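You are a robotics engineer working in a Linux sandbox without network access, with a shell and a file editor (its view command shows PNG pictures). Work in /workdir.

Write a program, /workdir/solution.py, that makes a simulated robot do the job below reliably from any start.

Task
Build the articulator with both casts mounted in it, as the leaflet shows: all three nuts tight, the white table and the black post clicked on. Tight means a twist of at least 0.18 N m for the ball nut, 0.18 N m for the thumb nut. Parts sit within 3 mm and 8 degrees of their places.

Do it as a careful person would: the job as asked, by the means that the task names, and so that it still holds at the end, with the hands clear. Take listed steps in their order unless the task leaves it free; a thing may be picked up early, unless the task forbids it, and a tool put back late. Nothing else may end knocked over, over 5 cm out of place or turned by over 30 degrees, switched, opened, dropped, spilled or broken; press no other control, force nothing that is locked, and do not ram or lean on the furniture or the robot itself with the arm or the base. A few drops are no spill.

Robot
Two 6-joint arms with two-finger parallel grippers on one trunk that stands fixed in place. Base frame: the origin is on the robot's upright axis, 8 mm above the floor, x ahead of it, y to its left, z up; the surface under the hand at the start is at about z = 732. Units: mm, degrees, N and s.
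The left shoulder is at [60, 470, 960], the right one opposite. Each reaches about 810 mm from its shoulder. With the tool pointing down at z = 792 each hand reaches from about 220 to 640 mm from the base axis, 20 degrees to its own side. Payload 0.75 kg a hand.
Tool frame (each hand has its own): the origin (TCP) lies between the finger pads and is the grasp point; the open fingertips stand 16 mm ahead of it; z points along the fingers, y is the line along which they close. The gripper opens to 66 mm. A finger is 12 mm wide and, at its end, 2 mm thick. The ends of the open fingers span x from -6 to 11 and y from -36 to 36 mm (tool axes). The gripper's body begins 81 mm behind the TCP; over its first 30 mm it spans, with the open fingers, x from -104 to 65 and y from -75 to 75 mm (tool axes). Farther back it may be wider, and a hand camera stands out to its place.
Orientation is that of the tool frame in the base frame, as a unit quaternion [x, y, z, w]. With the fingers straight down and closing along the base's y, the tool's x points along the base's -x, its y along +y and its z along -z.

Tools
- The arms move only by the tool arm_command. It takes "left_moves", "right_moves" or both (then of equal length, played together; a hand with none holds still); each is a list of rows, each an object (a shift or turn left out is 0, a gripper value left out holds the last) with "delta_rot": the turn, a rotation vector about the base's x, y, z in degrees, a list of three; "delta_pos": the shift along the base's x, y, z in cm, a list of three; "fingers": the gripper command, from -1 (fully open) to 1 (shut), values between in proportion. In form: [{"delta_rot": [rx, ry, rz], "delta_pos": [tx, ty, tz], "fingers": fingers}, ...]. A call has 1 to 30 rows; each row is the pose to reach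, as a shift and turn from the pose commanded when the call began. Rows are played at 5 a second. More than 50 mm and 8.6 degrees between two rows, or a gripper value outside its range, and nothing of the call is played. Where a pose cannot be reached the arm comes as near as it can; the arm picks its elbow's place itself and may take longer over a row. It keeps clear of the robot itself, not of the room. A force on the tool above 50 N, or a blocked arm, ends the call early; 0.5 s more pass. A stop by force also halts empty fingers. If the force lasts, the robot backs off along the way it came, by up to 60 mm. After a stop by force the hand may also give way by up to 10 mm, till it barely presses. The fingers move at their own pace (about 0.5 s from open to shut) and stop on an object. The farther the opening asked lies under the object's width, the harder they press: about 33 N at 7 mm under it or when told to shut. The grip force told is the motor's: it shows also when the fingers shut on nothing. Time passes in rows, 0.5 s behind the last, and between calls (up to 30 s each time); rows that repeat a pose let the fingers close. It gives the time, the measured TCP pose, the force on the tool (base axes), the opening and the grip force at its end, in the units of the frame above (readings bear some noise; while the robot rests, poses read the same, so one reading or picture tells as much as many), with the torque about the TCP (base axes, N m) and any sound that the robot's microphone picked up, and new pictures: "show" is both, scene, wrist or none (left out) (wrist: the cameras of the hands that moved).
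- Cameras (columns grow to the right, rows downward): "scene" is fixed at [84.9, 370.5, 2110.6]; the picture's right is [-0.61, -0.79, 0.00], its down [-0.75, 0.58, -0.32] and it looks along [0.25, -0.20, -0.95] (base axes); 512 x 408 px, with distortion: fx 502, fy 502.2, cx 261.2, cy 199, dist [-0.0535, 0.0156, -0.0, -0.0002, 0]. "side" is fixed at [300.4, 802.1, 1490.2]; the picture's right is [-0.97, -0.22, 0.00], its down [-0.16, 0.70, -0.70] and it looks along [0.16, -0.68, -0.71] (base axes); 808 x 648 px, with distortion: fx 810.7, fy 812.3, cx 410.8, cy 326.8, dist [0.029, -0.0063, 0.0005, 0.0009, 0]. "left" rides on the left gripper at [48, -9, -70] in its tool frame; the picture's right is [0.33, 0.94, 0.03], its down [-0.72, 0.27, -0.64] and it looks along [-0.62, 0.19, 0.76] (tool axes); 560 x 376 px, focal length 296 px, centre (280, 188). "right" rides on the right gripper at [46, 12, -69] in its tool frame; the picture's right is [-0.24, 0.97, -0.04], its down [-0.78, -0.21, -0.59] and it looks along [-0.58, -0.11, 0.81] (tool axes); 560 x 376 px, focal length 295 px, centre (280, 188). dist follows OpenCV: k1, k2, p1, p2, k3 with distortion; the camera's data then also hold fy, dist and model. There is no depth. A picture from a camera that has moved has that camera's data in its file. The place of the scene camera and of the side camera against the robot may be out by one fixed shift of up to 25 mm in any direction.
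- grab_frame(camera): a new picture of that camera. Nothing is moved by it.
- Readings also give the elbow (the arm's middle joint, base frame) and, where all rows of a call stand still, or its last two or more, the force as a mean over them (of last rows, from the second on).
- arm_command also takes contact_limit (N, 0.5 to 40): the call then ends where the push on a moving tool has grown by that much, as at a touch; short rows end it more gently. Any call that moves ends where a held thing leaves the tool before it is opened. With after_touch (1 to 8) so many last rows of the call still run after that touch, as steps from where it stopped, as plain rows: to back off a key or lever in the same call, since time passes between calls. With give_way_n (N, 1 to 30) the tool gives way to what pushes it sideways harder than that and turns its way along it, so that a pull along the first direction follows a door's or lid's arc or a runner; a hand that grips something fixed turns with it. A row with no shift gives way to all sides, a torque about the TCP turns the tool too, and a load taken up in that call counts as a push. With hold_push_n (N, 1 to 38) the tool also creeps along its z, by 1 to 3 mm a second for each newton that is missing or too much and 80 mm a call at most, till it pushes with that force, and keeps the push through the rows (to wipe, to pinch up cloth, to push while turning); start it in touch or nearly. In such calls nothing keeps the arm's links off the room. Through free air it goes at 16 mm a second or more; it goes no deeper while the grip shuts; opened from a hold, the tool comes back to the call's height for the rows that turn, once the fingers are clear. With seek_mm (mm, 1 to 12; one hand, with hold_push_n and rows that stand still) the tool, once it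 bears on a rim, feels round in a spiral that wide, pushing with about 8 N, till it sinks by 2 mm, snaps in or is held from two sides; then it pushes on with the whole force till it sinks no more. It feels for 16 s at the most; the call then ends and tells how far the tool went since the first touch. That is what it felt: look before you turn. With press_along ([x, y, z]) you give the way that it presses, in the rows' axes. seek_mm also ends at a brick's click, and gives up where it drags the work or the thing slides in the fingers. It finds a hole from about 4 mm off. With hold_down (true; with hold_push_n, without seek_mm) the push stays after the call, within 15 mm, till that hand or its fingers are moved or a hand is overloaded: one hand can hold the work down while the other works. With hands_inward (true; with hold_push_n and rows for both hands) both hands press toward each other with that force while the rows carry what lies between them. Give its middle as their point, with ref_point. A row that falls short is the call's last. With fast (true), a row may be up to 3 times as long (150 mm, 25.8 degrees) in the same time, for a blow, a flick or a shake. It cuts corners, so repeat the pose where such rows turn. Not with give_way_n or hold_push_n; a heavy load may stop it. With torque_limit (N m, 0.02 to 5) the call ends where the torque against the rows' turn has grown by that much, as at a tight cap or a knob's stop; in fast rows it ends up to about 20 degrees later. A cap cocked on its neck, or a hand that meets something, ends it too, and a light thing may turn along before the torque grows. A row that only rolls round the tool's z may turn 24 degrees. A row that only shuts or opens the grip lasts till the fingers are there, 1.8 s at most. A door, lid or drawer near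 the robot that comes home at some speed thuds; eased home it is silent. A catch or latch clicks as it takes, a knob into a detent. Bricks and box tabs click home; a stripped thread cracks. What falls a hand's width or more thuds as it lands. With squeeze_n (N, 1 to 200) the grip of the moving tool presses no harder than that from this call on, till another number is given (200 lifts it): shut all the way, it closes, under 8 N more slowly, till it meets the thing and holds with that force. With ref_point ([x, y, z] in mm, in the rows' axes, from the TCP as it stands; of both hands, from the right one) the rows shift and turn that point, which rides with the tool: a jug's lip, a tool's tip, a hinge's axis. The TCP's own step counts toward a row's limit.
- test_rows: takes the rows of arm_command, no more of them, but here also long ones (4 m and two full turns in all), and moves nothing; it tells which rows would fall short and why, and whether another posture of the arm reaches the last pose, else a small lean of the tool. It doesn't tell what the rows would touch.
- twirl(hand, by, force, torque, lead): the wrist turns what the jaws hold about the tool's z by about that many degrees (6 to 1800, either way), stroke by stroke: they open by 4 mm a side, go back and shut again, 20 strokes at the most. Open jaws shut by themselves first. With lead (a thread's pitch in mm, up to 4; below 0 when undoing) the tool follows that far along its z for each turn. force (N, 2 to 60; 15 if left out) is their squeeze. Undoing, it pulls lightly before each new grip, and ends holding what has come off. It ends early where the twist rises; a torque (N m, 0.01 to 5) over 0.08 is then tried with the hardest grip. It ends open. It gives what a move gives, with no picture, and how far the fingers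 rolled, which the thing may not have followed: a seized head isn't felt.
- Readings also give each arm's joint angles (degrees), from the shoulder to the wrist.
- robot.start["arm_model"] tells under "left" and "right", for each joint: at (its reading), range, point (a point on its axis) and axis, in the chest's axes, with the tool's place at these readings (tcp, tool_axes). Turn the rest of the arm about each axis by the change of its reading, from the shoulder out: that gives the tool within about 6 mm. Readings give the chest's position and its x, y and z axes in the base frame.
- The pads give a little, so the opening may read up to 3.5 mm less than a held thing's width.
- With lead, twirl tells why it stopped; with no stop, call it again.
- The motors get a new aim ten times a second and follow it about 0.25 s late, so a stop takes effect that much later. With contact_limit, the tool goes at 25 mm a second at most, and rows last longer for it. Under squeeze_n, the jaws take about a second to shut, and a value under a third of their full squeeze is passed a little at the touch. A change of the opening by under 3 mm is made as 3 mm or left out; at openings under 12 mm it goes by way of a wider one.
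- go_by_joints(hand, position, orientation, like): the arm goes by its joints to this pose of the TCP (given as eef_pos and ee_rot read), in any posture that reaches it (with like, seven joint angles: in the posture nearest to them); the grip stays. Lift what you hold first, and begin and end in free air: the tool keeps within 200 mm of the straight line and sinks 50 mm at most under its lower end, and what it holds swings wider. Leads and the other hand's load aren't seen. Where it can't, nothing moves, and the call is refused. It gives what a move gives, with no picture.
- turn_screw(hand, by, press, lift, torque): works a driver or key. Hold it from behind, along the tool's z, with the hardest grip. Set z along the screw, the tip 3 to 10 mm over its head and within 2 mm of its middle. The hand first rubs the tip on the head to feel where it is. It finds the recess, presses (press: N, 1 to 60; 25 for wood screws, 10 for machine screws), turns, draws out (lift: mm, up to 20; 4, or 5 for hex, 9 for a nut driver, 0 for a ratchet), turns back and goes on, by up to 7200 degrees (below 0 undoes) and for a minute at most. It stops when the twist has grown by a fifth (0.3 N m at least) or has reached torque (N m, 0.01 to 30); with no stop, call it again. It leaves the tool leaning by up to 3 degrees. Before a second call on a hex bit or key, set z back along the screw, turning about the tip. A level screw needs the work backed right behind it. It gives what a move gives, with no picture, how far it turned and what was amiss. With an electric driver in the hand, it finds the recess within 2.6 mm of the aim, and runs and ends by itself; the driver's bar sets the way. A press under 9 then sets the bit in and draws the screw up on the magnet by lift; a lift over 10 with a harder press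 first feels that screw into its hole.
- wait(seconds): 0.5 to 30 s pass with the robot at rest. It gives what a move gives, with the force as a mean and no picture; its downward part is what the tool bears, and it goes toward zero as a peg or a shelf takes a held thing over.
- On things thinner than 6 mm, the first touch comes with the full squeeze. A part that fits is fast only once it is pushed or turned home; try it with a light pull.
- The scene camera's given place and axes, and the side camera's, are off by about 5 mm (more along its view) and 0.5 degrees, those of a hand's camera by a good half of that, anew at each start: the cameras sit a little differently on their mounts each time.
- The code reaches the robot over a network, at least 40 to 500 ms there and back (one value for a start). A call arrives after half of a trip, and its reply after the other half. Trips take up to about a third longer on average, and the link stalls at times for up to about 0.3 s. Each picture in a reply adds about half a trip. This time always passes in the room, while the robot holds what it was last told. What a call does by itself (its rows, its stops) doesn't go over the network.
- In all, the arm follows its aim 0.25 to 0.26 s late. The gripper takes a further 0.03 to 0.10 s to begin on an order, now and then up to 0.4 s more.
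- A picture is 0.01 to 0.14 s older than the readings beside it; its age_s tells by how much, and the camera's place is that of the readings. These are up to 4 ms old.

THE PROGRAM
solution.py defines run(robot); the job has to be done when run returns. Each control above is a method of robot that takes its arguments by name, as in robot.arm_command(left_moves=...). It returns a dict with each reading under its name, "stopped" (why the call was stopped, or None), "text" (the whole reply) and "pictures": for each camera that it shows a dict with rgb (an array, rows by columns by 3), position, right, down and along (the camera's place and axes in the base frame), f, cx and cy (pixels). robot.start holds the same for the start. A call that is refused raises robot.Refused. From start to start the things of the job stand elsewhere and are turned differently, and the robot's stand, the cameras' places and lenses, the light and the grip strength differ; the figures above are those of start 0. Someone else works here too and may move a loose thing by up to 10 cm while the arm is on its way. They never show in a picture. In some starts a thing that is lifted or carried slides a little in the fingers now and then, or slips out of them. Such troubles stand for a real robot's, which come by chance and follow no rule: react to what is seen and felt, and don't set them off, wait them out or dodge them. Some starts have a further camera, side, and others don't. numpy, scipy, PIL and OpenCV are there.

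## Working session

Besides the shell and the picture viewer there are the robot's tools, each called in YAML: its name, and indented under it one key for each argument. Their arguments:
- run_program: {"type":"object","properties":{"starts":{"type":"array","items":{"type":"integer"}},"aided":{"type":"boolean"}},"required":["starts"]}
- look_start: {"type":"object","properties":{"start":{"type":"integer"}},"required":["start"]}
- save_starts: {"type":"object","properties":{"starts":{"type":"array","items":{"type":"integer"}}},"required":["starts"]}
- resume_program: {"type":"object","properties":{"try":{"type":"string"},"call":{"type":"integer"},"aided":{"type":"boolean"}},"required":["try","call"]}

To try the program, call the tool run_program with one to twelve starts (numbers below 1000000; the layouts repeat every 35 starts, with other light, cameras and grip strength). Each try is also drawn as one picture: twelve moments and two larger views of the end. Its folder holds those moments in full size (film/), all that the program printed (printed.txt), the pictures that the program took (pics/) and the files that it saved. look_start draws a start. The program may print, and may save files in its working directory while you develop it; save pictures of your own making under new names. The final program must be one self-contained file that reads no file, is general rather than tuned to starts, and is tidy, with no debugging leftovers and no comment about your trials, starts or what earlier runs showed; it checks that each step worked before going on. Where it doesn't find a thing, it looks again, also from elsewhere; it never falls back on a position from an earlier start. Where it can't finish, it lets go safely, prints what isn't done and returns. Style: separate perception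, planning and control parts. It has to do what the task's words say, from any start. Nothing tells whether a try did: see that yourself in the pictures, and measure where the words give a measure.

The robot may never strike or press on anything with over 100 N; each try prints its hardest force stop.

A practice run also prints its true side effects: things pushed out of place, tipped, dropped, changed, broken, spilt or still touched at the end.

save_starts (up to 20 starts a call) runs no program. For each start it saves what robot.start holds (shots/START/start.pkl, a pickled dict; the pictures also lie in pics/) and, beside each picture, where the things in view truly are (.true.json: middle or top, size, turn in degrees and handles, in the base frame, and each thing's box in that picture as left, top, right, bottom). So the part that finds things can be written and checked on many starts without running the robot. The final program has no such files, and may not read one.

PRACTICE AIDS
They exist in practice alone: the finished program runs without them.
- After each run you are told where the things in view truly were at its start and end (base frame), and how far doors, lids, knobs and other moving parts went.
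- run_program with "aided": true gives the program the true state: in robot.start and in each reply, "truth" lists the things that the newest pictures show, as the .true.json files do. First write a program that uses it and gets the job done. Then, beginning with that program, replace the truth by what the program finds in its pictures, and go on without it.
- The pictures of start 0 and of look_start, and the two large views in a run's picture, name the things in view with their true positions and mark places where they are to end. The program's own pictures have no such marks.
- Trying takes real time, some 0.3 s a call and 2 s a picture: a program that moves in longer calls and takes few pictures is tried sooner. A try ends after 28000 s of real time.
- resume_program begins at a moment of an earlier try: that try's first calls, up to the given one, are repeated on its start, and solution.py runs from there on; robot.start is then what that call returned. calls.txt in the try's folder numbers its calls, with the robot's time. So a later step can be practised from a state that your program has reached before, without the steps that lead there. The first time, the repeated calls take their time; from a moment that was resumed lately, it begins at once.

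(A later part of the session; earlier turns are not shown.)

run_program:
  starts: [35,47,36,38,43,50,56,52,54,66]
  aided: true

```text
start 35: the program ran to its end; ended at 137 s after 40 calls; force stops 2, the hardest at 50 N; side effects: arti frame is still touched; picture: runs/026_start35/film.png
truly, at the start (base frame, mm): articulator frame middle [446.0, 88.0, 782.0], turned -96.0 degrees; column middle [417.0, 413.0, 765.0], turned -156.0 degrees; column middle [331.0, 430.0, 765.0], turned -33.0 degrees; cross bar middle [581.0, 294.0, 753.0], turned 72.0 degrees; black mounting plate middle [574.0, -53.0, 740.0], turned -112.0 degrees; yellow mounted cast middle [635.0, -156.0, 751.0], turned -31.0 degrees; wax bite middle [536.0, -166.0, 752.0], turned -98.0 degrees; blue mounted cast middle [371.0, -95.0, 754.0], turned 174.0 degrees; red mounting plate middle [589.0, 49.0, 747.0], turned -54.0 degrees; upper arm middle [484.0, 305.0, 758.0], turned -104.0 degrees; incisal pin middle [397.0, 198.0, 797.0], turned -70.0 degrees; ball nut middle [337.0, 75.0, 746.0], turned 117.0 degrees; ball nut middle [286.0, 73.0, 746.0], turned -61.0 degrees; pin table middle [290.0, 163.0, 739.0], turned 175.0 degrees; thumb nut middle [450.0, -74.0, 740.0], turned 59.0 degrees; prop post middle [542.0, 405.0, 739.0], turned 141.0 degrees
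truly, at the end (base frame, mm): articulator frame middle [409.0, 116.0, 869.0], turned -76.0 degrees; column middle [417.0, 413.0, 765.0], turned -156.0 degrees; column middle [331.0, 430.0, 765.0], turned -33.0 degrees; cross bar middle [581.0, 294.0, 753.0], turned 72.0 degrees; black mounting plate middle [574.0, -53.0, 740.0], turned -112.0 degrees; yellow mounted cast middle [635.0, -156.0, 751.0], turned -31.0 degrees; wax bite middle [536.0, -166.0, 752.0], turned -98.0 degrees; blue mounted cast middle [371.0, -95.0, 754.0], turned 174.0 degrees; red mounting plate middle [589.0, 49.0, 747.0], turned -54.0 degrees; upper arm middle [484.0, 305.0, 758.0], turned -104.0 degrees; incisal pin middle [393.0, 205.0, 797.0], turned -69.0 degrees; ball nut middle [337.0, 75.0, 746.0], turned 117.0 degrees; ball nut middle [286.0, 73.0, 746.0], turned -61.0 degrees; pin table middle [290.0, 163.0, 739.0], turned 175.0 degrees; thumb nut middle [450.0, -74.0, 740.0], turned 59.0 degrees; prop post middle [542.0, 405.0, 739.0], turned 141.0 degrees
Setback: the left arm was stopped: stopped in row 4 (left hand): the arm was blocked; the commanded pose is now the measured one.
Setback: the left arm was stopped: stopped in row 4 (left hand): the arm was blocked; the commanded pose is now the measured one.
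Setback: the left arm was stopped: stopped in row 4 (left hand): the arm was blocked; the commanded pose is now the measured one.
Setback: the left arm was stopped: stopped in row 8 (left hand): the force on the tool passed its limit at 50 N (the readings are from after the stop); the commanded pose is now the measured one.
Giving up: too many setbacks in one step. Not done: column, column, cross bar, ball nut, ball nut, black plate, white table, yellow cast, wax bite, blue cast, red plate, upper arm, thumb nut, black post, incisal pin.
CRASH

start 47: the program ran to its end; ended at 1629 s after 582 calls; force stops 0; side effects: none; picture: runs/026_start47/film.png
truly, at the start (base frame, mm): articulator frame middle [302.0, -95.0, 794.0], turned -42.0 degrees; column middle [648.0, 145.0, 777.0], turned -110.0 degrees; column middle [545.0, -5.0, 777.0], turned 119.0 degrees; cross bar middle [591.0, 118.0, 766.0], turned -95.0 degrees; black mounting plate middle [430.0, -279.0, 752.0], turned -100.0 degrees; yellow mounted cast middle [355.0, -404.0, 763.0], turned 141.0 degrees; wax bite middle [330.0, -307.0, 764.0], turned -97.0 degrees; blue mounted cast middle [251.0, -222.0, 766.0], turned -14.0 degrees; red mounting plate middle [402.0, -476.0, 759.0], turned -8.0 degrees; upper arm middle [481.0, 146.0, 771.0], turned -98.0 degrees; incisal pin middle [327.0, 99.0, 808.0], turned -85.0 degrees; ball nut middle [342.0, 352.0, 758.0], turned -92.0 degrees; ball nut middle [477.0, 349.0, 758.0], turned 121.0 degrees; pin table middle [540.0, -84.0, 751.0], turned 14.0 degrees; thumb nut middle [522.0, 268.0, 752.0], turned 10.0 degrees; prop post middle [309.0, 165.0, 761.0], turned 78.0 degrees
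truly, at the end (base frame, mm): articulator frame middle [307.0, -20.0, 794.0], turned -51.0 degrees; column middle [384.0, -26.0, 792.0], turned -171.0 degrees; column middle [318.0, 56.0, 792.0], turned 28.0 degrees; cross bar middle [350.0, 15.0, 829.0], turned 129.0 degrees; black mounting plate middle [309.0, -19.0, 768.0], turned -51.0 degrees; yellow mounted cast middle [309.0, -19.0, 788.0], turned -50.0 degrees; wax bite middle [309.0, -19.0, 807.0], turned -51.0 degrees; blue mounted cast middle [309.0, -19.0, 829.0], turned -52.0 degrees; red mounting plate middle [309.0, -19.0, 858.0], turned -53.0 degrees; upper arm middle [309.0, -19.0, 863.0], turned -50.0 degrees; incisal pin middle [268.0, -54.0, 828.0], turned -54.0 degrees; ball nut middle [317.0, 56.0, 847.0], turned -140.0 degrees; ball nut middle [383.0, -26.0, 847.0], turned -70.0 degrees; pin table middle [267.0, -52.0, 767.0], turned 23.0 degrees; thumb nut middle [309.0, -19.0, 870.0], turned -92.0 degrees; prop post middle [350.0, 15.0, 881.0], turned -34.0 degrees
The articulator is built.

start 36: the program ran to its end; ended at 1405 s after 544 calls; force stops 0; side effects: none; picture: runs/026_start36/film.png
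truly, at the start (base frame, mm): articulator frame middle [367.0, -30.0, 779.0], turned 100.0 degrees; column middle [542.0, 260.0, 763.0], turned -34.0 degrees; column middle [373.0, 332.0, 763.0], turned 28.0 degrees; cross bar middle [624.0, 126.0, 752.0], turned -108.0 degrees; black mounting plate middle [327.0, -159.0, 739.0], turned -138.0 degrees; yellow mounted cast middle [537.0, -10.0, 749.0], turned -7.0 degrees; wax bite middle [326.0, -252.0, 751.0], turned -113.0 degrees; blue mounted cast middle [370.0, -408.0, 752.0], turned 148.0 degrees; red mounting plate middle [457.0, -162.0, 745.0], turned -162.0 degrees; upper arm middle [517.0, 168.0, 757.0], turned -19.0 degrees; incisal pin middle [394.0, 109.0, 793.0], turned -95.0 degrees; ball nut middle [681.0, 228.0, 744.0], turned 68.0 degrees; ball nut middle [439.0, 300.0, 744.0], turned 114.0 degrees; pin table middle [413.0, 190.0, 747.0], turned 178.0 degrees; thumb nut middle [606.0, -100.0, 738.0], turned 1.0 degrees; prop post middle [591.0, -48.0, 738.0], turned -12.0 degrees
truly, at the end (base frame, mm): articulator frame middle [352.0, -18.0, 779.0], turned 17.0 degrees; column middle [385.0, 49.0, 778.0], turned -48.0 degrees; column middle [288.0, 19.0, 778.0], turned -122.0 degrees; cross bar middle [336.0, 34.0, 814.0], turned 17.0 degrees; black mounting plate middle [351.0, -16.0, 753.0], turned 16.0 degrees; yellow mounted cast middle [351.0, -16.0, 773.0], turned 16.0 degrees; wax bite middle [351.0, -16.0, 792.0], turned 16.0 degrees; blue mounted cast middle [351.0, -17.0, 813.0], turned 15.0 degrees; red mounting plate middle [351.0, -17.0, 841.0], turned -166.0 degrees; upper arm middle [351.0, -16.0, 847.0], turned 16.0 degrees; incisal pin middle [366.0, -66.0, 812.0],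 turned -19.0 degrees; ball nut middle [386.0, 49.0, 831.0], turned -57.0 degrees; ball nut middle [287.0, 20.0, 831.0], turned -160.0 degrees; pin table middle [366.0, -66.0, 753.0], turned -150.0 degrees; thumb nut middle [351.0, -17.0, 853.0], turned 64.0 degrees; prop post middle [337.0, 33.0, 864.0], turned 152.0 degrees
The articulator is built.

start 38: the program ran to its end; ended at 124 s after 39 calls; force stops 5, the hardest at 50 N; side effects: arti frame is still touched; picture: runs/026_start38/film.png
truly, at the start (base frame, mm): articulator frame middle [450.0, -4.0, 797.0], turned -114.0 degrees; column middle [324.0, 23.0, 780.0], turned -101.0 degrees; column middle [357.0, 70.0, 780.0], turned 108.0 degrees; cross bar middle [537.0, 147.0, 766.0], turned 64.0 degrees; black mounting plate middle [307.0, -175.0, 754.0], turned -152.0 degrees; yellow mounted cast middle [268.0, -315.0, 765.0], turned 121.0 degrees; wax bite middle [359.0, -285.0, 767.0], turned -130.0 degrees; blue mounted cast middle [449.0, -346.0, 768.0], turned 20.0 degrees; red mounting plate middle [255.0, -35.0, 760.0], turned 131.0 degrees; upper arm middle [453.0, 188.0, 772.0], turned -115.0 degrees; incisal pin middle [287.0, 125.0, 812.0], turned -100.0 degrees; ball nut middle [326.0, 329.0, 759.0], turned -129.0 degrees; ball nut middle [631.0, 241.0, 759.0], turned 111.0 degrees; pin table middle [426.0, 316.0, 753.0], turned 6.0 degrees; thumb nut middle [356.0, -116.0, 753.0], turned 79.0 degrees; prop post middle [569.0, 113.0, 753.0], turned -54.0 degrees
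truly, at the end (base frame, mm): articulator frame middle [447.0, -63.0, 848.0], turned -115.0 degrees; column middle [324.0, 23.0, 780.0], turned -101.0 degrees; column middle [357.0, 70.0, 780.0], turned 108.0 degrees; cross bar middle [537.0, 147.0, 766.0], turned 64.0 degrees; black mounting plate middle [307.0, -175.0, 754.0], turned -152.0 degrees; yellow mounted cast middle [268.0, -315.0, 765.0], turned 121.0 degrees; wax bite middle [359.0, -285.0, 767.0], turned -130.0 degrees; blue mounted cast middle [449.0, -346.0, 768.0], turned 20.0 degrees; red mounting plate middle [255.0, -35.0, 760.0], turned 131.0 degrees; upper arm middle [453.0, 188.0, 772.0], turned -115.0 degrees; incisal pin middle [287.0, 125.0, 812.0], turned -100.0 degrees; ball nut middle [326.0, 329.0, 759.0], turned -129.0 degrees; ball nut middle [631.0, 241.0, 759.0], turned 111.0 degrees; pin table middle [426.0, 316.0, 753.0], turned 6.0 degrees; thumb nut middle [356.0, -116.0, 753.0], turned 79.0 degrees; prop post middle [569.0, 113.0, 753.0], turned -54.0 degrees
Setback: the right arm was stopped: stopped in row 3 (right hand): the force on the tool passed its limit at 50 N (the readings are from after the stop); the commanded pose is now the measured one.
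Setback: the right arm was stopped: stopped in row 4 (right hand): the force on the tool passed its limit at 50 N (the readings are from after the stop); the commanded pose is now the measured one.
Setback: the right arm was stopped: stopped in row 3 (right hand): the force on the tool passed its limit at 50 N (the readings are from after the stop); the commanded pose is now the measured one.
Setback: the right arm was stopped: stopped in row 3 (right hand): the force on the tool passed its limit at 50 N (the readings are from after the stop); the commanded pose is now the measured one.
Giving up: too many setbacks in one step. Not done: column, column, cross bar, ball nut, ball nut, black plate, white table, yellow cast, wax bite, blue cast, red plate, upper arm, thumb nut, black post, incisal pin.
CRASH

start 43: the program ran to its end; ended at 1293 s after 503 calls; force stops 1, the hardest at 56 N; side effects: none; picture: runs/026_start43/film.png
truly, at the start (base frame, mm): articulator frame middle [414.0, -183.0, 794.0], turned -14.0 degrees; column middle [438.0, 239.0, 776.0], turned -85.0 degrees; column middle [574.0, -2.0, 776.0], turned 47.0 degrees; cross bar middle [581.0, 103.0, 763.0], turned -74.0 degrees; black mounting plate middle [500.0, -414.0, 751.0], turned 84.0 degrees; yellow mounted cast middle [442.0, -537.0, 761.0], turned -59.0 degrees; wax bite middle [612.0, -265.0, 763.0], turned -101.0 degrees; blue mounted cast middle [377.0, -345.0, 764.0], turned -134.0 degrees; red mounting plate middle [645.0, -354.0, 757.0], turned -99.0 degrees; upper arm middle [454.0, 116.0, 769.0], turned 172.0 degrees; incisal pin middle [351.0, -31.0, 809.0], turned -80.0 degrees; ball nut middle [257.0, 222.0, 756.0], turned 147.0 degrees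; ball nut middle [612.0, -99.0, 756.0], turned 142.0 degrees; pin table middle [278.0, 157.0, 750.0], turned 158.0 degrees; thumb nut middle [557.0, -140.0, 750.0], turned 93.0 degrees; prop post middle [490.0, -19.0, 749.0], turned -122.0 degrees
truly, at the end (base frame, mm): articulator frame middle [412.0, -73.0, 794.0], turned 168.0 degrees; column middle [346.0, -117.0, 792.0], turned 53.0 degrees; column middle [453.0, -140.0, 792.0], turned 119.0 degrees; cross bar middle [400.0, -129.0, 831.0], turned -12.0 degrees; black mounting plate middle [412.0, -75.0, 766.0], turned -12.0 degrees; yellow mounted cast middle [412.0, -75.0, 787.0], turned 168.0 degrees; wax bite middle [412.0, -74.0, 807.0], turned 168.0 degrees; blue mounted cast middle [412.0, -74.0, 830.0], turned 167.0 degrees; red mounting plate middle [413.0, -74.0, 860.0], turned 168.0 degrees; upper arm middle [246.0, 331.0, 753.0], turned -10.0 degrees; incisal pin middle [351.0, -29.0, 809.0], turned -79.0 degrees; ball nut middle [346.0, -118.0, 849.0], turned -128.0 degrees; ball nut middle [453.0, -141.0, 849.0], turned -80.0 degrees; pin table middle [423.0, -21.0, 766.0], turned -47.0 degrees; thumb nut middle [557.0, -140.0, 750.0], turned 93.0 degrees; prop post middle [490.0, -19.0, 749.0], turned -122.0 degrees
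Setback: the left arm was stopped: stopped in row 5 (left hand): the held thing left the tool; the commanded pose is now the measured one.
Setback: the left arm was stopped: stopped in row 5 (left hand): the held thing left the tool; the commanded pose is now the measured one.
Setback: the left arm was stopped: stopped in row 8 (left hand): the held thing left the tool; the commanded pose is now the measured one.
Setback: no hand can bring the upper arm to its place.
Setback: no hand can bring the upper arm to its place.
Giving up: too many setbacks in one step. Not done: upper arm, thumb nut, black post, incisal pin.

start 50: the program ran to its end; ended at 128 s after 37 calls; force stops 3, the hardest at 50 N; side effects: arti frame is still touched; picture: runs/026_start50/film.png
truly, at the start (base frame, mm): articulator frame middle [469.0, -5.0, 790.0], turned -96.0 degrees; column middle [367.0, 407.0, 772.0], turned -170.0 degrees; column middle [626.0, 174.0, 772.0], turned 24.0 degrees; cross bar middle [604.0, 264.0, 759.0], turned 115.0 degrees; black mounting plate middle [425.0, -277.0, 747.0], turned -142.0 degrees; yellow mounted cast middle [644.0, -299.0, 758.0], turned -163.0 degrees; wax bite middle [401.0, -184.0, 759.0], turned -101.0 degrees; blue mounted cast middle [724.0, -207.0, 761.0], turned -84.0 degrees; red mounting plate middle [597.0, 27.0, 753.0], turned 155.0 degrees; upper arm middle [496.0, 229.0, 772.0], turned -168.0 degrees; incisal pin middle [391.0, 195.0, 805.0], turned -91.0 degrees; ball nut middle [583.0, 133.0, 752.0], turned 10.0 degrees; ball nut middle [520.0, 362.0, 752.0], turned 78.0 degrees; pin table middle [409.0, 461.0, 746.0], turned -12.0 degrees; thumb nut middle [304.0, 146.0, 746.0], turned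 16.0 degrees; prop post middle [289.0, 281.0, 746.0], turned 156.0 degrees
truly, at the end (base frame, mm): articulator frame middle [390.0, -72.0, 825.0], turned 155.0 degrees; column middle [367.0, 407.0, 772.0], turned -170.0 degrees; column middle [626.0, 174.0, 772.0], turned 24.0 degrees; cross bar middle [604.0, 264.0, 759.0], turned 115.0 degrees; black mounting plate middle [425.0, -277.0, 747.0], turned -142.0 degrees; yellow mounted cast middle [644.0, -299.0, 758.0], turned -163.0 degrees; wax bite middle [401.0, -184.0, 759.0], turned -101.0 degrees; blue mounted cast middle [724.0, -207.0, 761.0], turned -84.0 degrees; red mounting plate middle [597.0, 27.0, 753.0], turned 155.0 degrees; upper arm middle [496.0, 229.0, 772.0], turned -168.0 degrees; incisal pin middle [391.0, 195.0, 805.0], turned -91.0 degrees; ball nut middle [583.0, 133.0, 752.0], turned 10.0 degrees; ball nut middle [520.0, 362.0, 752.0], turned 78.0 degrees; pin table middle [409.0, 461.0, 746.0], turned -12.0 degrees; thumb nut middle [304.0, 146.0, 746.0], turned 16.0 degrees; prop post middle [289.0, 281.0, 746.0], turned 156.0 degrees
Setback: the right arm was stopped: stopped in row 4 (right hand): the arm was blocked; the commanded pose is now the measured one.
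Setback: the right arm was stopped: stopped in row 5 (right hand): the arm was blocked; the commanded pose is now the measured one.
Setback: the right arm was stopped: stopped in row 10 (right hand): the force on the tool passed its limit at 50 N (the readings are from after the stop); the commanded pose is now the measured one.
Setback: the right arm was stopped: stopped in row 9 (right hand): the force on the tool passed its limit at 50 N (the readings are from after the stop); the commanded pose is now the measured one.
Giving up: too many setbacks in one step. Not done: column, column, cross bar, ball nut, ball nut, black plate, white table, yellow cast, wax bite, blue cast, red plate, upper arm, thumb nut, black post, incisal pin.
CRASH

start 56: the program ran to its end; ended at 1751 s after 705 calls; force stops 0; side effects: none; picture: runs/026_start56/film.png
truly, at the start (base frame, mm): articulator frame middle [439.0, -8.0, 781.0], turned 174.0 degrees; column middle [440.0, 351.0, 764.0], turned 107.0 degrees; column middle [328.0, -32.0, 764.0], turned -35.0 degrees; cross bar middle [663.0, 150.0, 751.0], turned 76.0 degrees; black mounting plate middle [457.0, -418.0, 739.0], turned -35.0 degrees; yellow mounted cast middle [498.0, -241.0, 750.0], turned 18.0 degrees; wax bite middle [372.0, -299.0, 752.0], turned 170.0 degrees; blue mounted cast middle [557.0, -143.0, 753.0], turned -148.0 degrees; red mounting plate middle [628.0, -294.0, 745.0], turned -27.0 degrees; upper arm middle [546.0, 175.0, 756.0], turned 170.0 degrees; incisal pin middle [415.0, 109.0, 796.0], turned -95.0 degrees; ball nut middle [358.0, 320.0, 744.0], turned 169.0 degrees; ball nut middle [635.0, 313.0, 744.0], turned 99.0 degrees; pin table middle [492.0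, 320.0, 738.0], turned -17.0 degrees; thumb nut middle [412.0, 271.0, 748.0], turned -116.0 degrees; prop post middle [618.0, -66.0, 738.0], turned 22.0 degrees
truly, at the end (base frame, mm): articulator frame middle [388.0, -141.0, 781.0], turned -136.0 degrees; column middle [389.0, -218.0, 780.0], turned -12.0 degrees; column middle [466.0, -144.0, 780.0], turned 160.0 degrees; cross bar middle [427.0, -181.0, 817.0], turned 44.0 degrees; black mounting plate middle [389.0, -142.0, 755.0], turned 44.0 degrees; yellow mounted cast middle [389.0, -142.0, 775.0], turned -136.0 degrees; wax bite middle [389.0, -143.0, 794.0], turned -136.0 degrees; blue mounted cast middle [389.0, -142.0, 816.0], turned -137.0 degrees; red mounting plate middle [390.0, -142.0, 846.0], turned -138.0 degrees; upper arm middle [390.0, -142.0, 852.0], turned -135.0 degrees; incisal pin middle [415.0, 109.0, 796.0], turned -95.0 degrees; ball nut middle [465.0, -144.0, 835.0], turned -64.0 degrees; ball nut middle [389.0, -218.0, 835.0], turned -155.0 degrees; pin table middle [352.0, -103.0, 754.0], turned -166.0 degrees; thumb nut middle [390.0, -142.0, 858.0], turned -174.0 degrees; prop post middle [545.0, -280.0, 738.0], turned -138.0 degrees
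Setback: the black post has not clicked.
Setback: the black post has not clicked.
Setback: the black post has not clicked.
Setback: the black post has not clicked.
Giving up: too many setbacks in one step. Not done: black post, incisal pin.

start 52: the program ran to its end; ended at 1395 s after 595 calls; force stops 0; side effects: none; picture: runs/026_start52/film.png
truly, at the start (base frame, mm): articulator frame middle [385.0, -113.0, 786.0], turned 20.0 degrees; column middle [382.0, 248.0, 769.0], turned 110.0 degrees; column middle [565.0, 61.0, 769.0], turned 102.0 degrees; cross bar middle [564.0, 170.0, 758.0], turned -88.0 degrees; black mounting plate middle [355.0, -482.0, 744.0], turned 177.0 degrees; yellow mounted cast middle [564.0, -348.0, 754.0], turned 103.0 degrees; wax bite middle [351.0, -291.0, 757.0], turned -67.0 degrees; blue mounted cast middle [524.0, -21.0, 757.0], turned 53.0 degrees; red mounting plate middle [481.0, -333.0, 750.0], turned 20.0 degrees; upper arm middle [460.0, 128.0, 765.0], turned 178.0 degrees; incisal pin middle [335.0, 80.0, 801.0], turned -79.0 degrees; ball nut middle [209.0, 292.0, 749.0], turned 119.0 degrees; ball nut middle [562.0, 289.0, 749.0], turned 153.0 degrees; pin table middle [258.0, 61.0, 743.0], turned -9.0 degrees; thumb nut middle [219.0, 359.0, 743.0], turned -179.0 degrees; prop post middle [495.0, 303.0, 742.0], turned -138.0 degrees
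truly, at the end (base frame, mm): articulator frame middle [306.0, -40.0, 786.0], turned 14.0 degrees; column middle [239.0, 2.0, 784.0], turned -117.0 degrees; column middle [344.0, 28.0, 784.0], turned 164.0 degrees; cross bar middle [292.0, 15.0, 822.0], turned -166.0 degrees; black mounting plate middle [305.0, -38.0, 759.0], turned 14.0 degrees; yellow mounted cast middle [305.0, -38.0, 780.0], turned 14.0 degrees; wax bite middle [305.0, -38.0, 799.0], turned 13.0 degrees; blue mounted cast middle [305.0, -38.0, 822.0], turned 13.0 degrees; red mounting plate middle [305.0, -38.0, 851.0], turned 12.0 degrees; upper arm middle [305.0, -38.0, 857.0], turned 14.0 degrees; incisal pin middle [319.0, -92.0, 821.0], turned 11.0 degrees; ball nut middle [240.0, 1.0, 841.0], turned 68.0 degrees; ball nut middle [344.0, 28.0, 841.0], turned -72.0 degrees; pin table middle [319.0, -91.0, 758.0], turned 124.0 degrees; thumb nut middle [305.0, -38.0, 864.0], turned -120.0 degrees; prop post middle [292.0, 15.0, 875.0], turned 45.0 degrees
The articulator is built.

start 54: the program ran to its end; ended at 1335 s after 540 calls; force stops 0; side effects: none; picture: runs/026_start54/film.png
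truly, at the start (base frame, mm): articulator frame middle [381.0, -117.0, 795.0], turned 160.0 degrees; column middle [527.0, 226.0, 779.0], turned -5.0 degrees; column middle [513.0, -107.0, 779.0], turned -125.0 degrees; cross bar middle [619.0, 67.0, 768.0], turned 86.0 degrees; black mounting plate middle [305.0, -265.0, 755.0], turned -16.0 degrees; yellow mounted cast middle [643.0, -418.0, 765.0], turned -77.0 degrees; wax bite middle [404.0, -315.0, 766.0], turned -95.0 degrees; blue mounted cast middle [535.0, -487.0, 768.0], turned -125.0 degrees; red mounting plate middle [540.0, -181.0, 761.0], turned 157.0 degrees; upper arm middle [514.0, 90.0, 773.0], turned -99.0 degrees; incisal pin middle [353.0, 57.0, 809.0], turned -93.0 degrees; ball nut middle [647.0, 192.0, 760.0], turned 53.0 degrees; ball nut middle [589.0, -71.0, 760.0], turned 5.0 degrees; pin table middle [422.0, 312.0, 754.0], turned -148.0 degrees; thumb nut middle [328.0, 118.0, 764.0], turned 123.0 degrees; prop post middle [372.0, -16.0, 754.0], turned 64.0 degrees
truly, at the end (base frame, mm): articulator frame middle [379.0, -120.0, 795.0], turned 156.0 degrees; column middle [310.0, -148.0, 794.0], turned 49.0 degrees; column middle [404.0, -190.0, 794.0], turned 27.0 degrees; cross bar middle [357.0, -169.0, 830.0], turned 156.0 degrees; black mounting plate middle [379.0, -122.0, 770.0], turned 157.0 degrees; yellow mounted cast middle [379.0, -122.0, 789.0], turned 156.0 degrees; wax bite middle [379.0, -122.0, 808.0], turned 155.0 degrees; blue mounted cast middle [379.0, -122.0, 829.0], turned 153.0 degrees; red mounting plate middle [379.0, -122.0, 857.0], turned 153.0 degrees; upper arm middle [379.0, -122.0, 863.0], turned 155.0 degrees; incisal pin middle [401.0, -74.0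, 828.0], turned -80.0 degrees; ball nut middle [311.0, -148.0, 847.0], turned 152.0 degrees; ball nut middle [404.0, -190.0, 847.0], turned 163.0 degrees; pin table middle [400.0, -74.0, 769.0], turned 55.0 degrees; thumb nut middle [379.0, -122.0, 869.0], turned 109.0 degrees; prop post middle [358.0, -169.0, 880.0], turned 154.0 degrees
The articulator is built.

start 66: the program ran to its end; ended at 1080 s after 430 calls; force stops 0; side effects: none; picture: runs/026_start66/film.png
truly, at the start (base frame, mm): articulator frame middle [301.0, 124.0, 789.0], turned 86.0 degrees; column middle [211.0, 314.0, 782.0], turned -112.0 degrees; column middle [404.0, 117.0, 773.0], turned -78.0 degrees; cross bar middle [482.0, 343.0, 762.0], turned 101.0 degrees; black mounting plate middle [475.0, -201.0, 748.0], turned -144.0 degrees; yellow mounted cast middle [245.0, -157.0, 759.0], turned 67.0 degrees; wax bite middle [264.0, -84.0, 760.0], turned -42.0 degrees; blue mounted cast middle [441.0, -108.0, 762.0], turned -28.0 degrees; red mounting plate middle [447.0, 45.0, 755.0], turned -96.0 degrees; upper arm middle [381.0, 312.0, 767.0], turned 34.0 degrees; incisal pin middle [251.0, 303.0, 803.0], turned -90.0 degrees; ball nut middle [465.0, 456.0, 754.0], turned -47.0 degrees; ball nut middle [364.0, 219.0, 754.0], turned 121.0 degrees; pin table middle [414.0, 432.0, 748.0], turned 76.0 degrees; thumb nut middle [203.0, 12.0, 748.0], turned -98.0 degrees; prop post middle [449.0, 199.0, 747.0], turned 103.0 degrees
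truly, at the end (base frame, mm): articulator frame middle [325.0, 21.0, 789.0], turned 15.0 degrees; column middle [361.0, 86.0, 787.0], turned -21.0 degrees; column middle [262.0, 61.0, 787.0], turned -127.0 degrees; cross bar middle [311.0, 73.0, 824.0], turned 15.0 degrees; black mounting plate middle [324.0, 23.0, 763.0], turned 15.0 degrees; yellow mounted cast middle [324.0, 23.0, 783.0], turned 15.0 degrees; wax bite middle [324.0, 23.0, 802.0], turned 15.0 degrees; blue mounted cast middle [325.0, 23.0, 823.0], turned 15.0 degrees; red mounting plate middle [325.0, 23.0, 851.0], turned -166.0 degrees; upper arm middle [325.0, 23.0, 857.0], turned 15.0 degrees; incisal pin middle [251.0, 303.0, 803.0], turned -90.0 degrees; ball nut middle [361.0, 87.0, 841.0], turned -166.0 degrees; ball nut middle [261.0, 61.0, 841.0], turned -8.0 degrees; pin table middle [337.0, -27.0, 763.0], turned -14.0 degrees; thumb nut middle [203.0, 12.0, 748.0], turned -98.0 degrees; prop post middle [449.0, 199.0, 747.0], turned 103.0 degrees
Setback: the fingers did not close on the thumb nut.
Setback: the fingers did not close on the thumb nut.
Setback: the fingers did not close on the thumb nut.
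Setback: the fingers did not close on the thumb nut.
Giving up: too many setbacks in one step. Not done: thumb nut, black post, incisal pin.
```

```bash
cd /workdir; ls; wc -l src/*.py; cat build.sh; cat lg; cat solution.py; cat dev/hx.py
```

```text
build.sh
dev
lg
pics
runs
shots
solution.py
src
start0
view
    20 src/0_head.py
   244 src/1_geometry.py
   155 src/2_shapes.py
   177 src/3_fit.py
   127 src/4_belief.py
   222 src/5_world.py
   213 src/6_find.py
   441 src/7_plan.py
   150 src/8_control.py
   497 src/9_skills.py
  2246 total
#!/bin/bash
cd /workdir && cat src/[0-9]*.py > dev/sol.py && python -c "import ast;ast.parse(open('dev/sol.py').read())"
#!/bin/bash
# lg RUN_START from to [grep -v pattern]
d=$(ls -d /workdir/runs/*$1 | tail -1)
awk -v a=${2:-0} -v b=${3:-9999} '/^ *[0-9]+ /{n=$1} n>=a&&n<=b' $d/log.txt | grep -v "${4:-zzzz}" | sed 's/  */ /g; s/true-bel/d/; s/-0\.0/0/g; s/\.0\([ )]\)/\1/g' | cut -c1-${W:-170}
import sys; sys.path.insert(0,'/workdir/dev')
import hx
def run(robot):
    hx.Job.ATTEMPTS=4
    hx.main(robot)
"""dev harness: logging, pickling, resume"""
import sol,pickle,copyreg,time,os,traceback,glob
from sol import *
from PIL import Image
np.set_printoptions(precision=1,suppress=True,linewidth=250)
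KIND={'articulator frame':FRAME,'upper arm':ARM,'cross bar':CROSS_BAR,'black mounting plate':BLACK_PLATE,'red mounting plate':RED_PLATE,'wax bite':WAX,'yellow mounted cast':YELLOW_CAST,'blue mounted cast':BLUE_CAST,'pin table':TABLE,'thumb nut':THUMB_NUT,'ball nut':BALL_NUT,'column':COLUMN,'prop post':POST,'incisal pin':PIN}
def kind_of(n): return next(k for k in KIT if k.name==n)
def shape_of(n): return kind_of(n).shape
sol.kind_of=kind_of; sol.shape_of=shape_of; kind_of.__module__=shape_of.__module__='sol'
copyreg.pickle(Kind,lambda k:(kind_of,(k.name,))); copyreg.pickle(Shape,lambda s:(shape_of,(next(k.name for k in KIT if k.shape is s),)))
class S: n=0; job=None; depth=0; pic=0; truth=[]; shots=[]
def log(*a): print(f'{S.n:4d}'+' '*S.depth,*a,file=open('log.txt','a'))
def f(v): return '('+' '.join(f'{x:.1f}' for x in v)+')'
def extra(r):
    t=r['text'].split('chest axes')[-1].strip().split('\n')[1:]
    return ' | '.join(l for l in t if l.strip() and not l.startswith('stopped') and 'mean force' not in l and '.png' not in l and not l.startswith(('pictures','truth')))[:300]
class Rob:
    def __init__(s,r): s.r=r; s.start=r.start; s.Refused=r.Refused
    def arm_command(s,**kw):
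        r=s.r.arm_command(**kw); S.n+=1
        if r.get('pictures') and 'truth' in r: S.truth=r['truth']
        e=extra(r)
        if r['stopped'] or e: log('!!',r['stopped'] or '',e)
        return r
def state(p):
    W=S.job.world; F=W.part(FRAME); P=p.place(); c=carry(W.sized(P),p.shape.centre)
    o=f'bel {f(c)} y{heading(P[:3,0]):.0f} t{angle_between(P[:3,2],UP):.1f}'
    T=[t for t in S.truth if KIND.get(t['name']) is p.kind]
    if T:
        t=min(T,key=lambda t:np.linalg.norm(t['centre']-c)); o+=f" | true-bel {f(t['centre']-c)} y{t['yaw']:.0f} t{t.get('tilt',0):.0f}"
        tf=[t for t in S.truth if KIND.get(t['name']) is FRAME]
        if tf and p.parent is F:
            tf=tf[0]; o+=' inframe '+f((rot_z(tf['yaw']).T@(np.array(t['centre'])-tf['centre'])+(0,0,tf['size'][2]/2-t['size'][2]/2))/W.scale+(F.shape.centre-p.shape.centre)*(1,1,0))
    if p.parent is F: o+=' loc '+f(p.local[:3,3]/W.scale)
    return o
def overlay(arm,parts,tag):
    W=S.job.world; sh=arm.shot(); im=cv2.resize((255*(arm.reply['pictures'][arm.side]['rgb']/255.)**.7).astype(np.uint8),None,fx=2,fy=2,interpolation=cv2.INTER_CUBIC)
    for p in parts:
        c=Contour(sh.view,p.shape,W.belief.relation(arm.hand.camera,p)[0],W.scale,W.screens(arm.hand,p))
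        for u in np.round(c.pixels*2+.5).astype(int): im[u[1]:u[1]+2,u[0]:u[0]+2]=(255,0,255)
    Image.fromarray(im).save(f'o{S.n:04d}_{tag}.jpg',quality=88)
def wrap_(cls,name,after=None,before=None,indent=False):
    fn=getattr(cls,name)
    def g(self,*a,**k):
        if before: before(self,*a,**k)
        S.depth+=indent
        try: r=fn(self,*a,**k)
        except Trouble as e:
            if not hasattr(e,'told'): e.told=1; log('TROUBLE',e)
            raise
        finally: S.depth-=indent
        if after: after(self,r,*a,**k)
        return r
    setattr(cls,name,g)
def dump(tag):
    j=S.job; A=j.worker.arms.values(); r=next(iter(A)).robot
    for a in A: a.robot=None
    pickle.dump(j,open(f's{S.n}.pkl','wb'))
    for a in A: a.robot=r
    log('DUMP',tag,'t',max(a.reply['time_s'] for a in A),'real',round(time.time()-S.t0))
def ft(a): return f"F{f(a.reply[a.side+'_ft_force'])} T{a.reply[a.side+'_torque'][2]} w{a.opening} tip{f(carry(a.tool,FINGERTIP))}"
def tool(T): return f'lean {np.degrees(np.arctan2(-T[2,0],-T[2,2])):.0f} tilt {np.degrees(np.arcsin(T[2,1])):.0f}'
def install():
    for n in ('search','put_down','hover','insert','push_home','touch','screw','recover','let_go','tighten','tour','poke'):
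        if hasattr(Worker,n): wrap_(Worker,n,before=lambda s,*a,n=n,**k:log(n),indent=True)
    wrap_(Worker,'pick',before=lambda s,a,p,g:log('pick',a.side,p.kind.name,tool(p.place()@g.tool),'q',a.hand.joints_for(p.place()@g.tool).round()),indent=True)
    wrap_(Worker,'look',lambda s,r,a,p,*_,**k:(log(f'look {p.kind.name} {r:.2f}',state(p)),overlay(a,[p],p.kind.name.split()[0])))
    def law(s,r,a,*_,**k):
        p=s.world.load(a.side); log('work',r,state(s.frame),*(['\n'+' '*(9+S.depth),state(p)] if p else [])); overlay(a,[s.frame]+[q for q in s.world.parts if q is p or q.parent is s.frame],'work')
    wrap_(Worker,'look_at_work',law)
    def rec(W,sh,p):
        a=S.job.worker.arms[sh.side]; pickle.dump((W,(a.side,a.reply['pictures'][a.side],a.joints,a.ways,a.opening),W.kit.index(p),S.truth),open(f'w{S.n:04d}_{W.kit.index(p)}.pkl','wb'))
    wrap_(World,'watch',before=rec)
    def fa(F,p,shots,area): pickle.dump((F,p,[(s.side,s.view.raw,s.joints,s.ways,s.opening) for s in shots],area,S.truth),open(f'f{S.n:04d}.pkl','wb'))
    wrap_(Finder,'find_again',lambda F,r,p,*_:log('found',r,state(p)),fa); wrap_(View,'__init__',lambda v,r,p:setattr(v,'raw',p))
    wrap_(Arm,'wiggle',lambda a,r,p:log('wiggled',ft(a)),lambda a,p:log('wiggle',ft(a)))
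    wrap_(Worker,'lower',lambda s,r,a,pl,*_,**k:log('lower',r,f(s.world.load(a.side).place()[:3,3]-pl()[:3,3]),tool(a.tool),ft(a)))
    wrap_(Worker,'close_on',lambda s,r,a,p,g:log('shut',round(g.width,1),ft(a)))
    wrap_(Arm,'settle',lambda a,r,g,p,*_,**k:log('settle',f(a.miss(g,p))))
    wrap_(Arm,'press',lambda a,r,F,*_,**k:log('press',a.side,F,ft(a)))
    wrap_(Arm,'spin',lambda a,r,*_,**k:log('spin',r,round(a.joints[5]),ft(a)))
    wrap_(Job,'mount',before=lambda j,p,st:dump('== '+st.kind.name))
    wrap_(Job,'place_frame',before=lambda j:dump('== frame'))
    wrap_(Arm,'shot',lambda a,r:S.shots.append((a.side,a.reply['pictures'][a.side],a.joints,a.ways,a.opening)) if not S.job.worker.planner else 0)
    def sv(s,r): pickle.dump((S.start,S.shots),open('survey.pkl','wb')); S.shots=[]; log('scale',round(s.world.scale,3),'bench',round(s.world.bench_height,1),*[a.hand.arm.errors[:6] for a in s.arms.values()])
    wrap_(Worker,'survey',sv)
def main(robot,steps=99):
    S.t0=time.time(); install(); R=Rob(robot); S.start=robot.start; init=Job.__init__
    def make(j,r):
        S.job=j
        if robot.start['time_s']>1:
            fn=open('/workdir/dev/resume.txt').read().strip(); S.n=int(os.path.basename(fn)[1:-4]); vars(j).update(vars(pickle.load(open(fn,'rb'))))
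            for a in j.worker.arms.values(): a.robot=r
        else: init(j,r)
    Job.__init__=make
    def stop(j,p,st):
        if len(j.mounted)>=steps or os.path.exists('/workdir/STOP'): raise KeyboardInterrupt
    wrap_(Job,'mount',before=stop)
    try: sol.run(R); log('END',len(S.job.mounted),'real',round(time.time()-S.t0))
    except KeyboardInterrupt: dump('stop')
    except Exception: log('CRASH',traceback.format_exc()[-1200:]); print('CRASH')
    if S.shots: pickle.dump((S.start,S.shots),open('survey.pkl','wb'))
```

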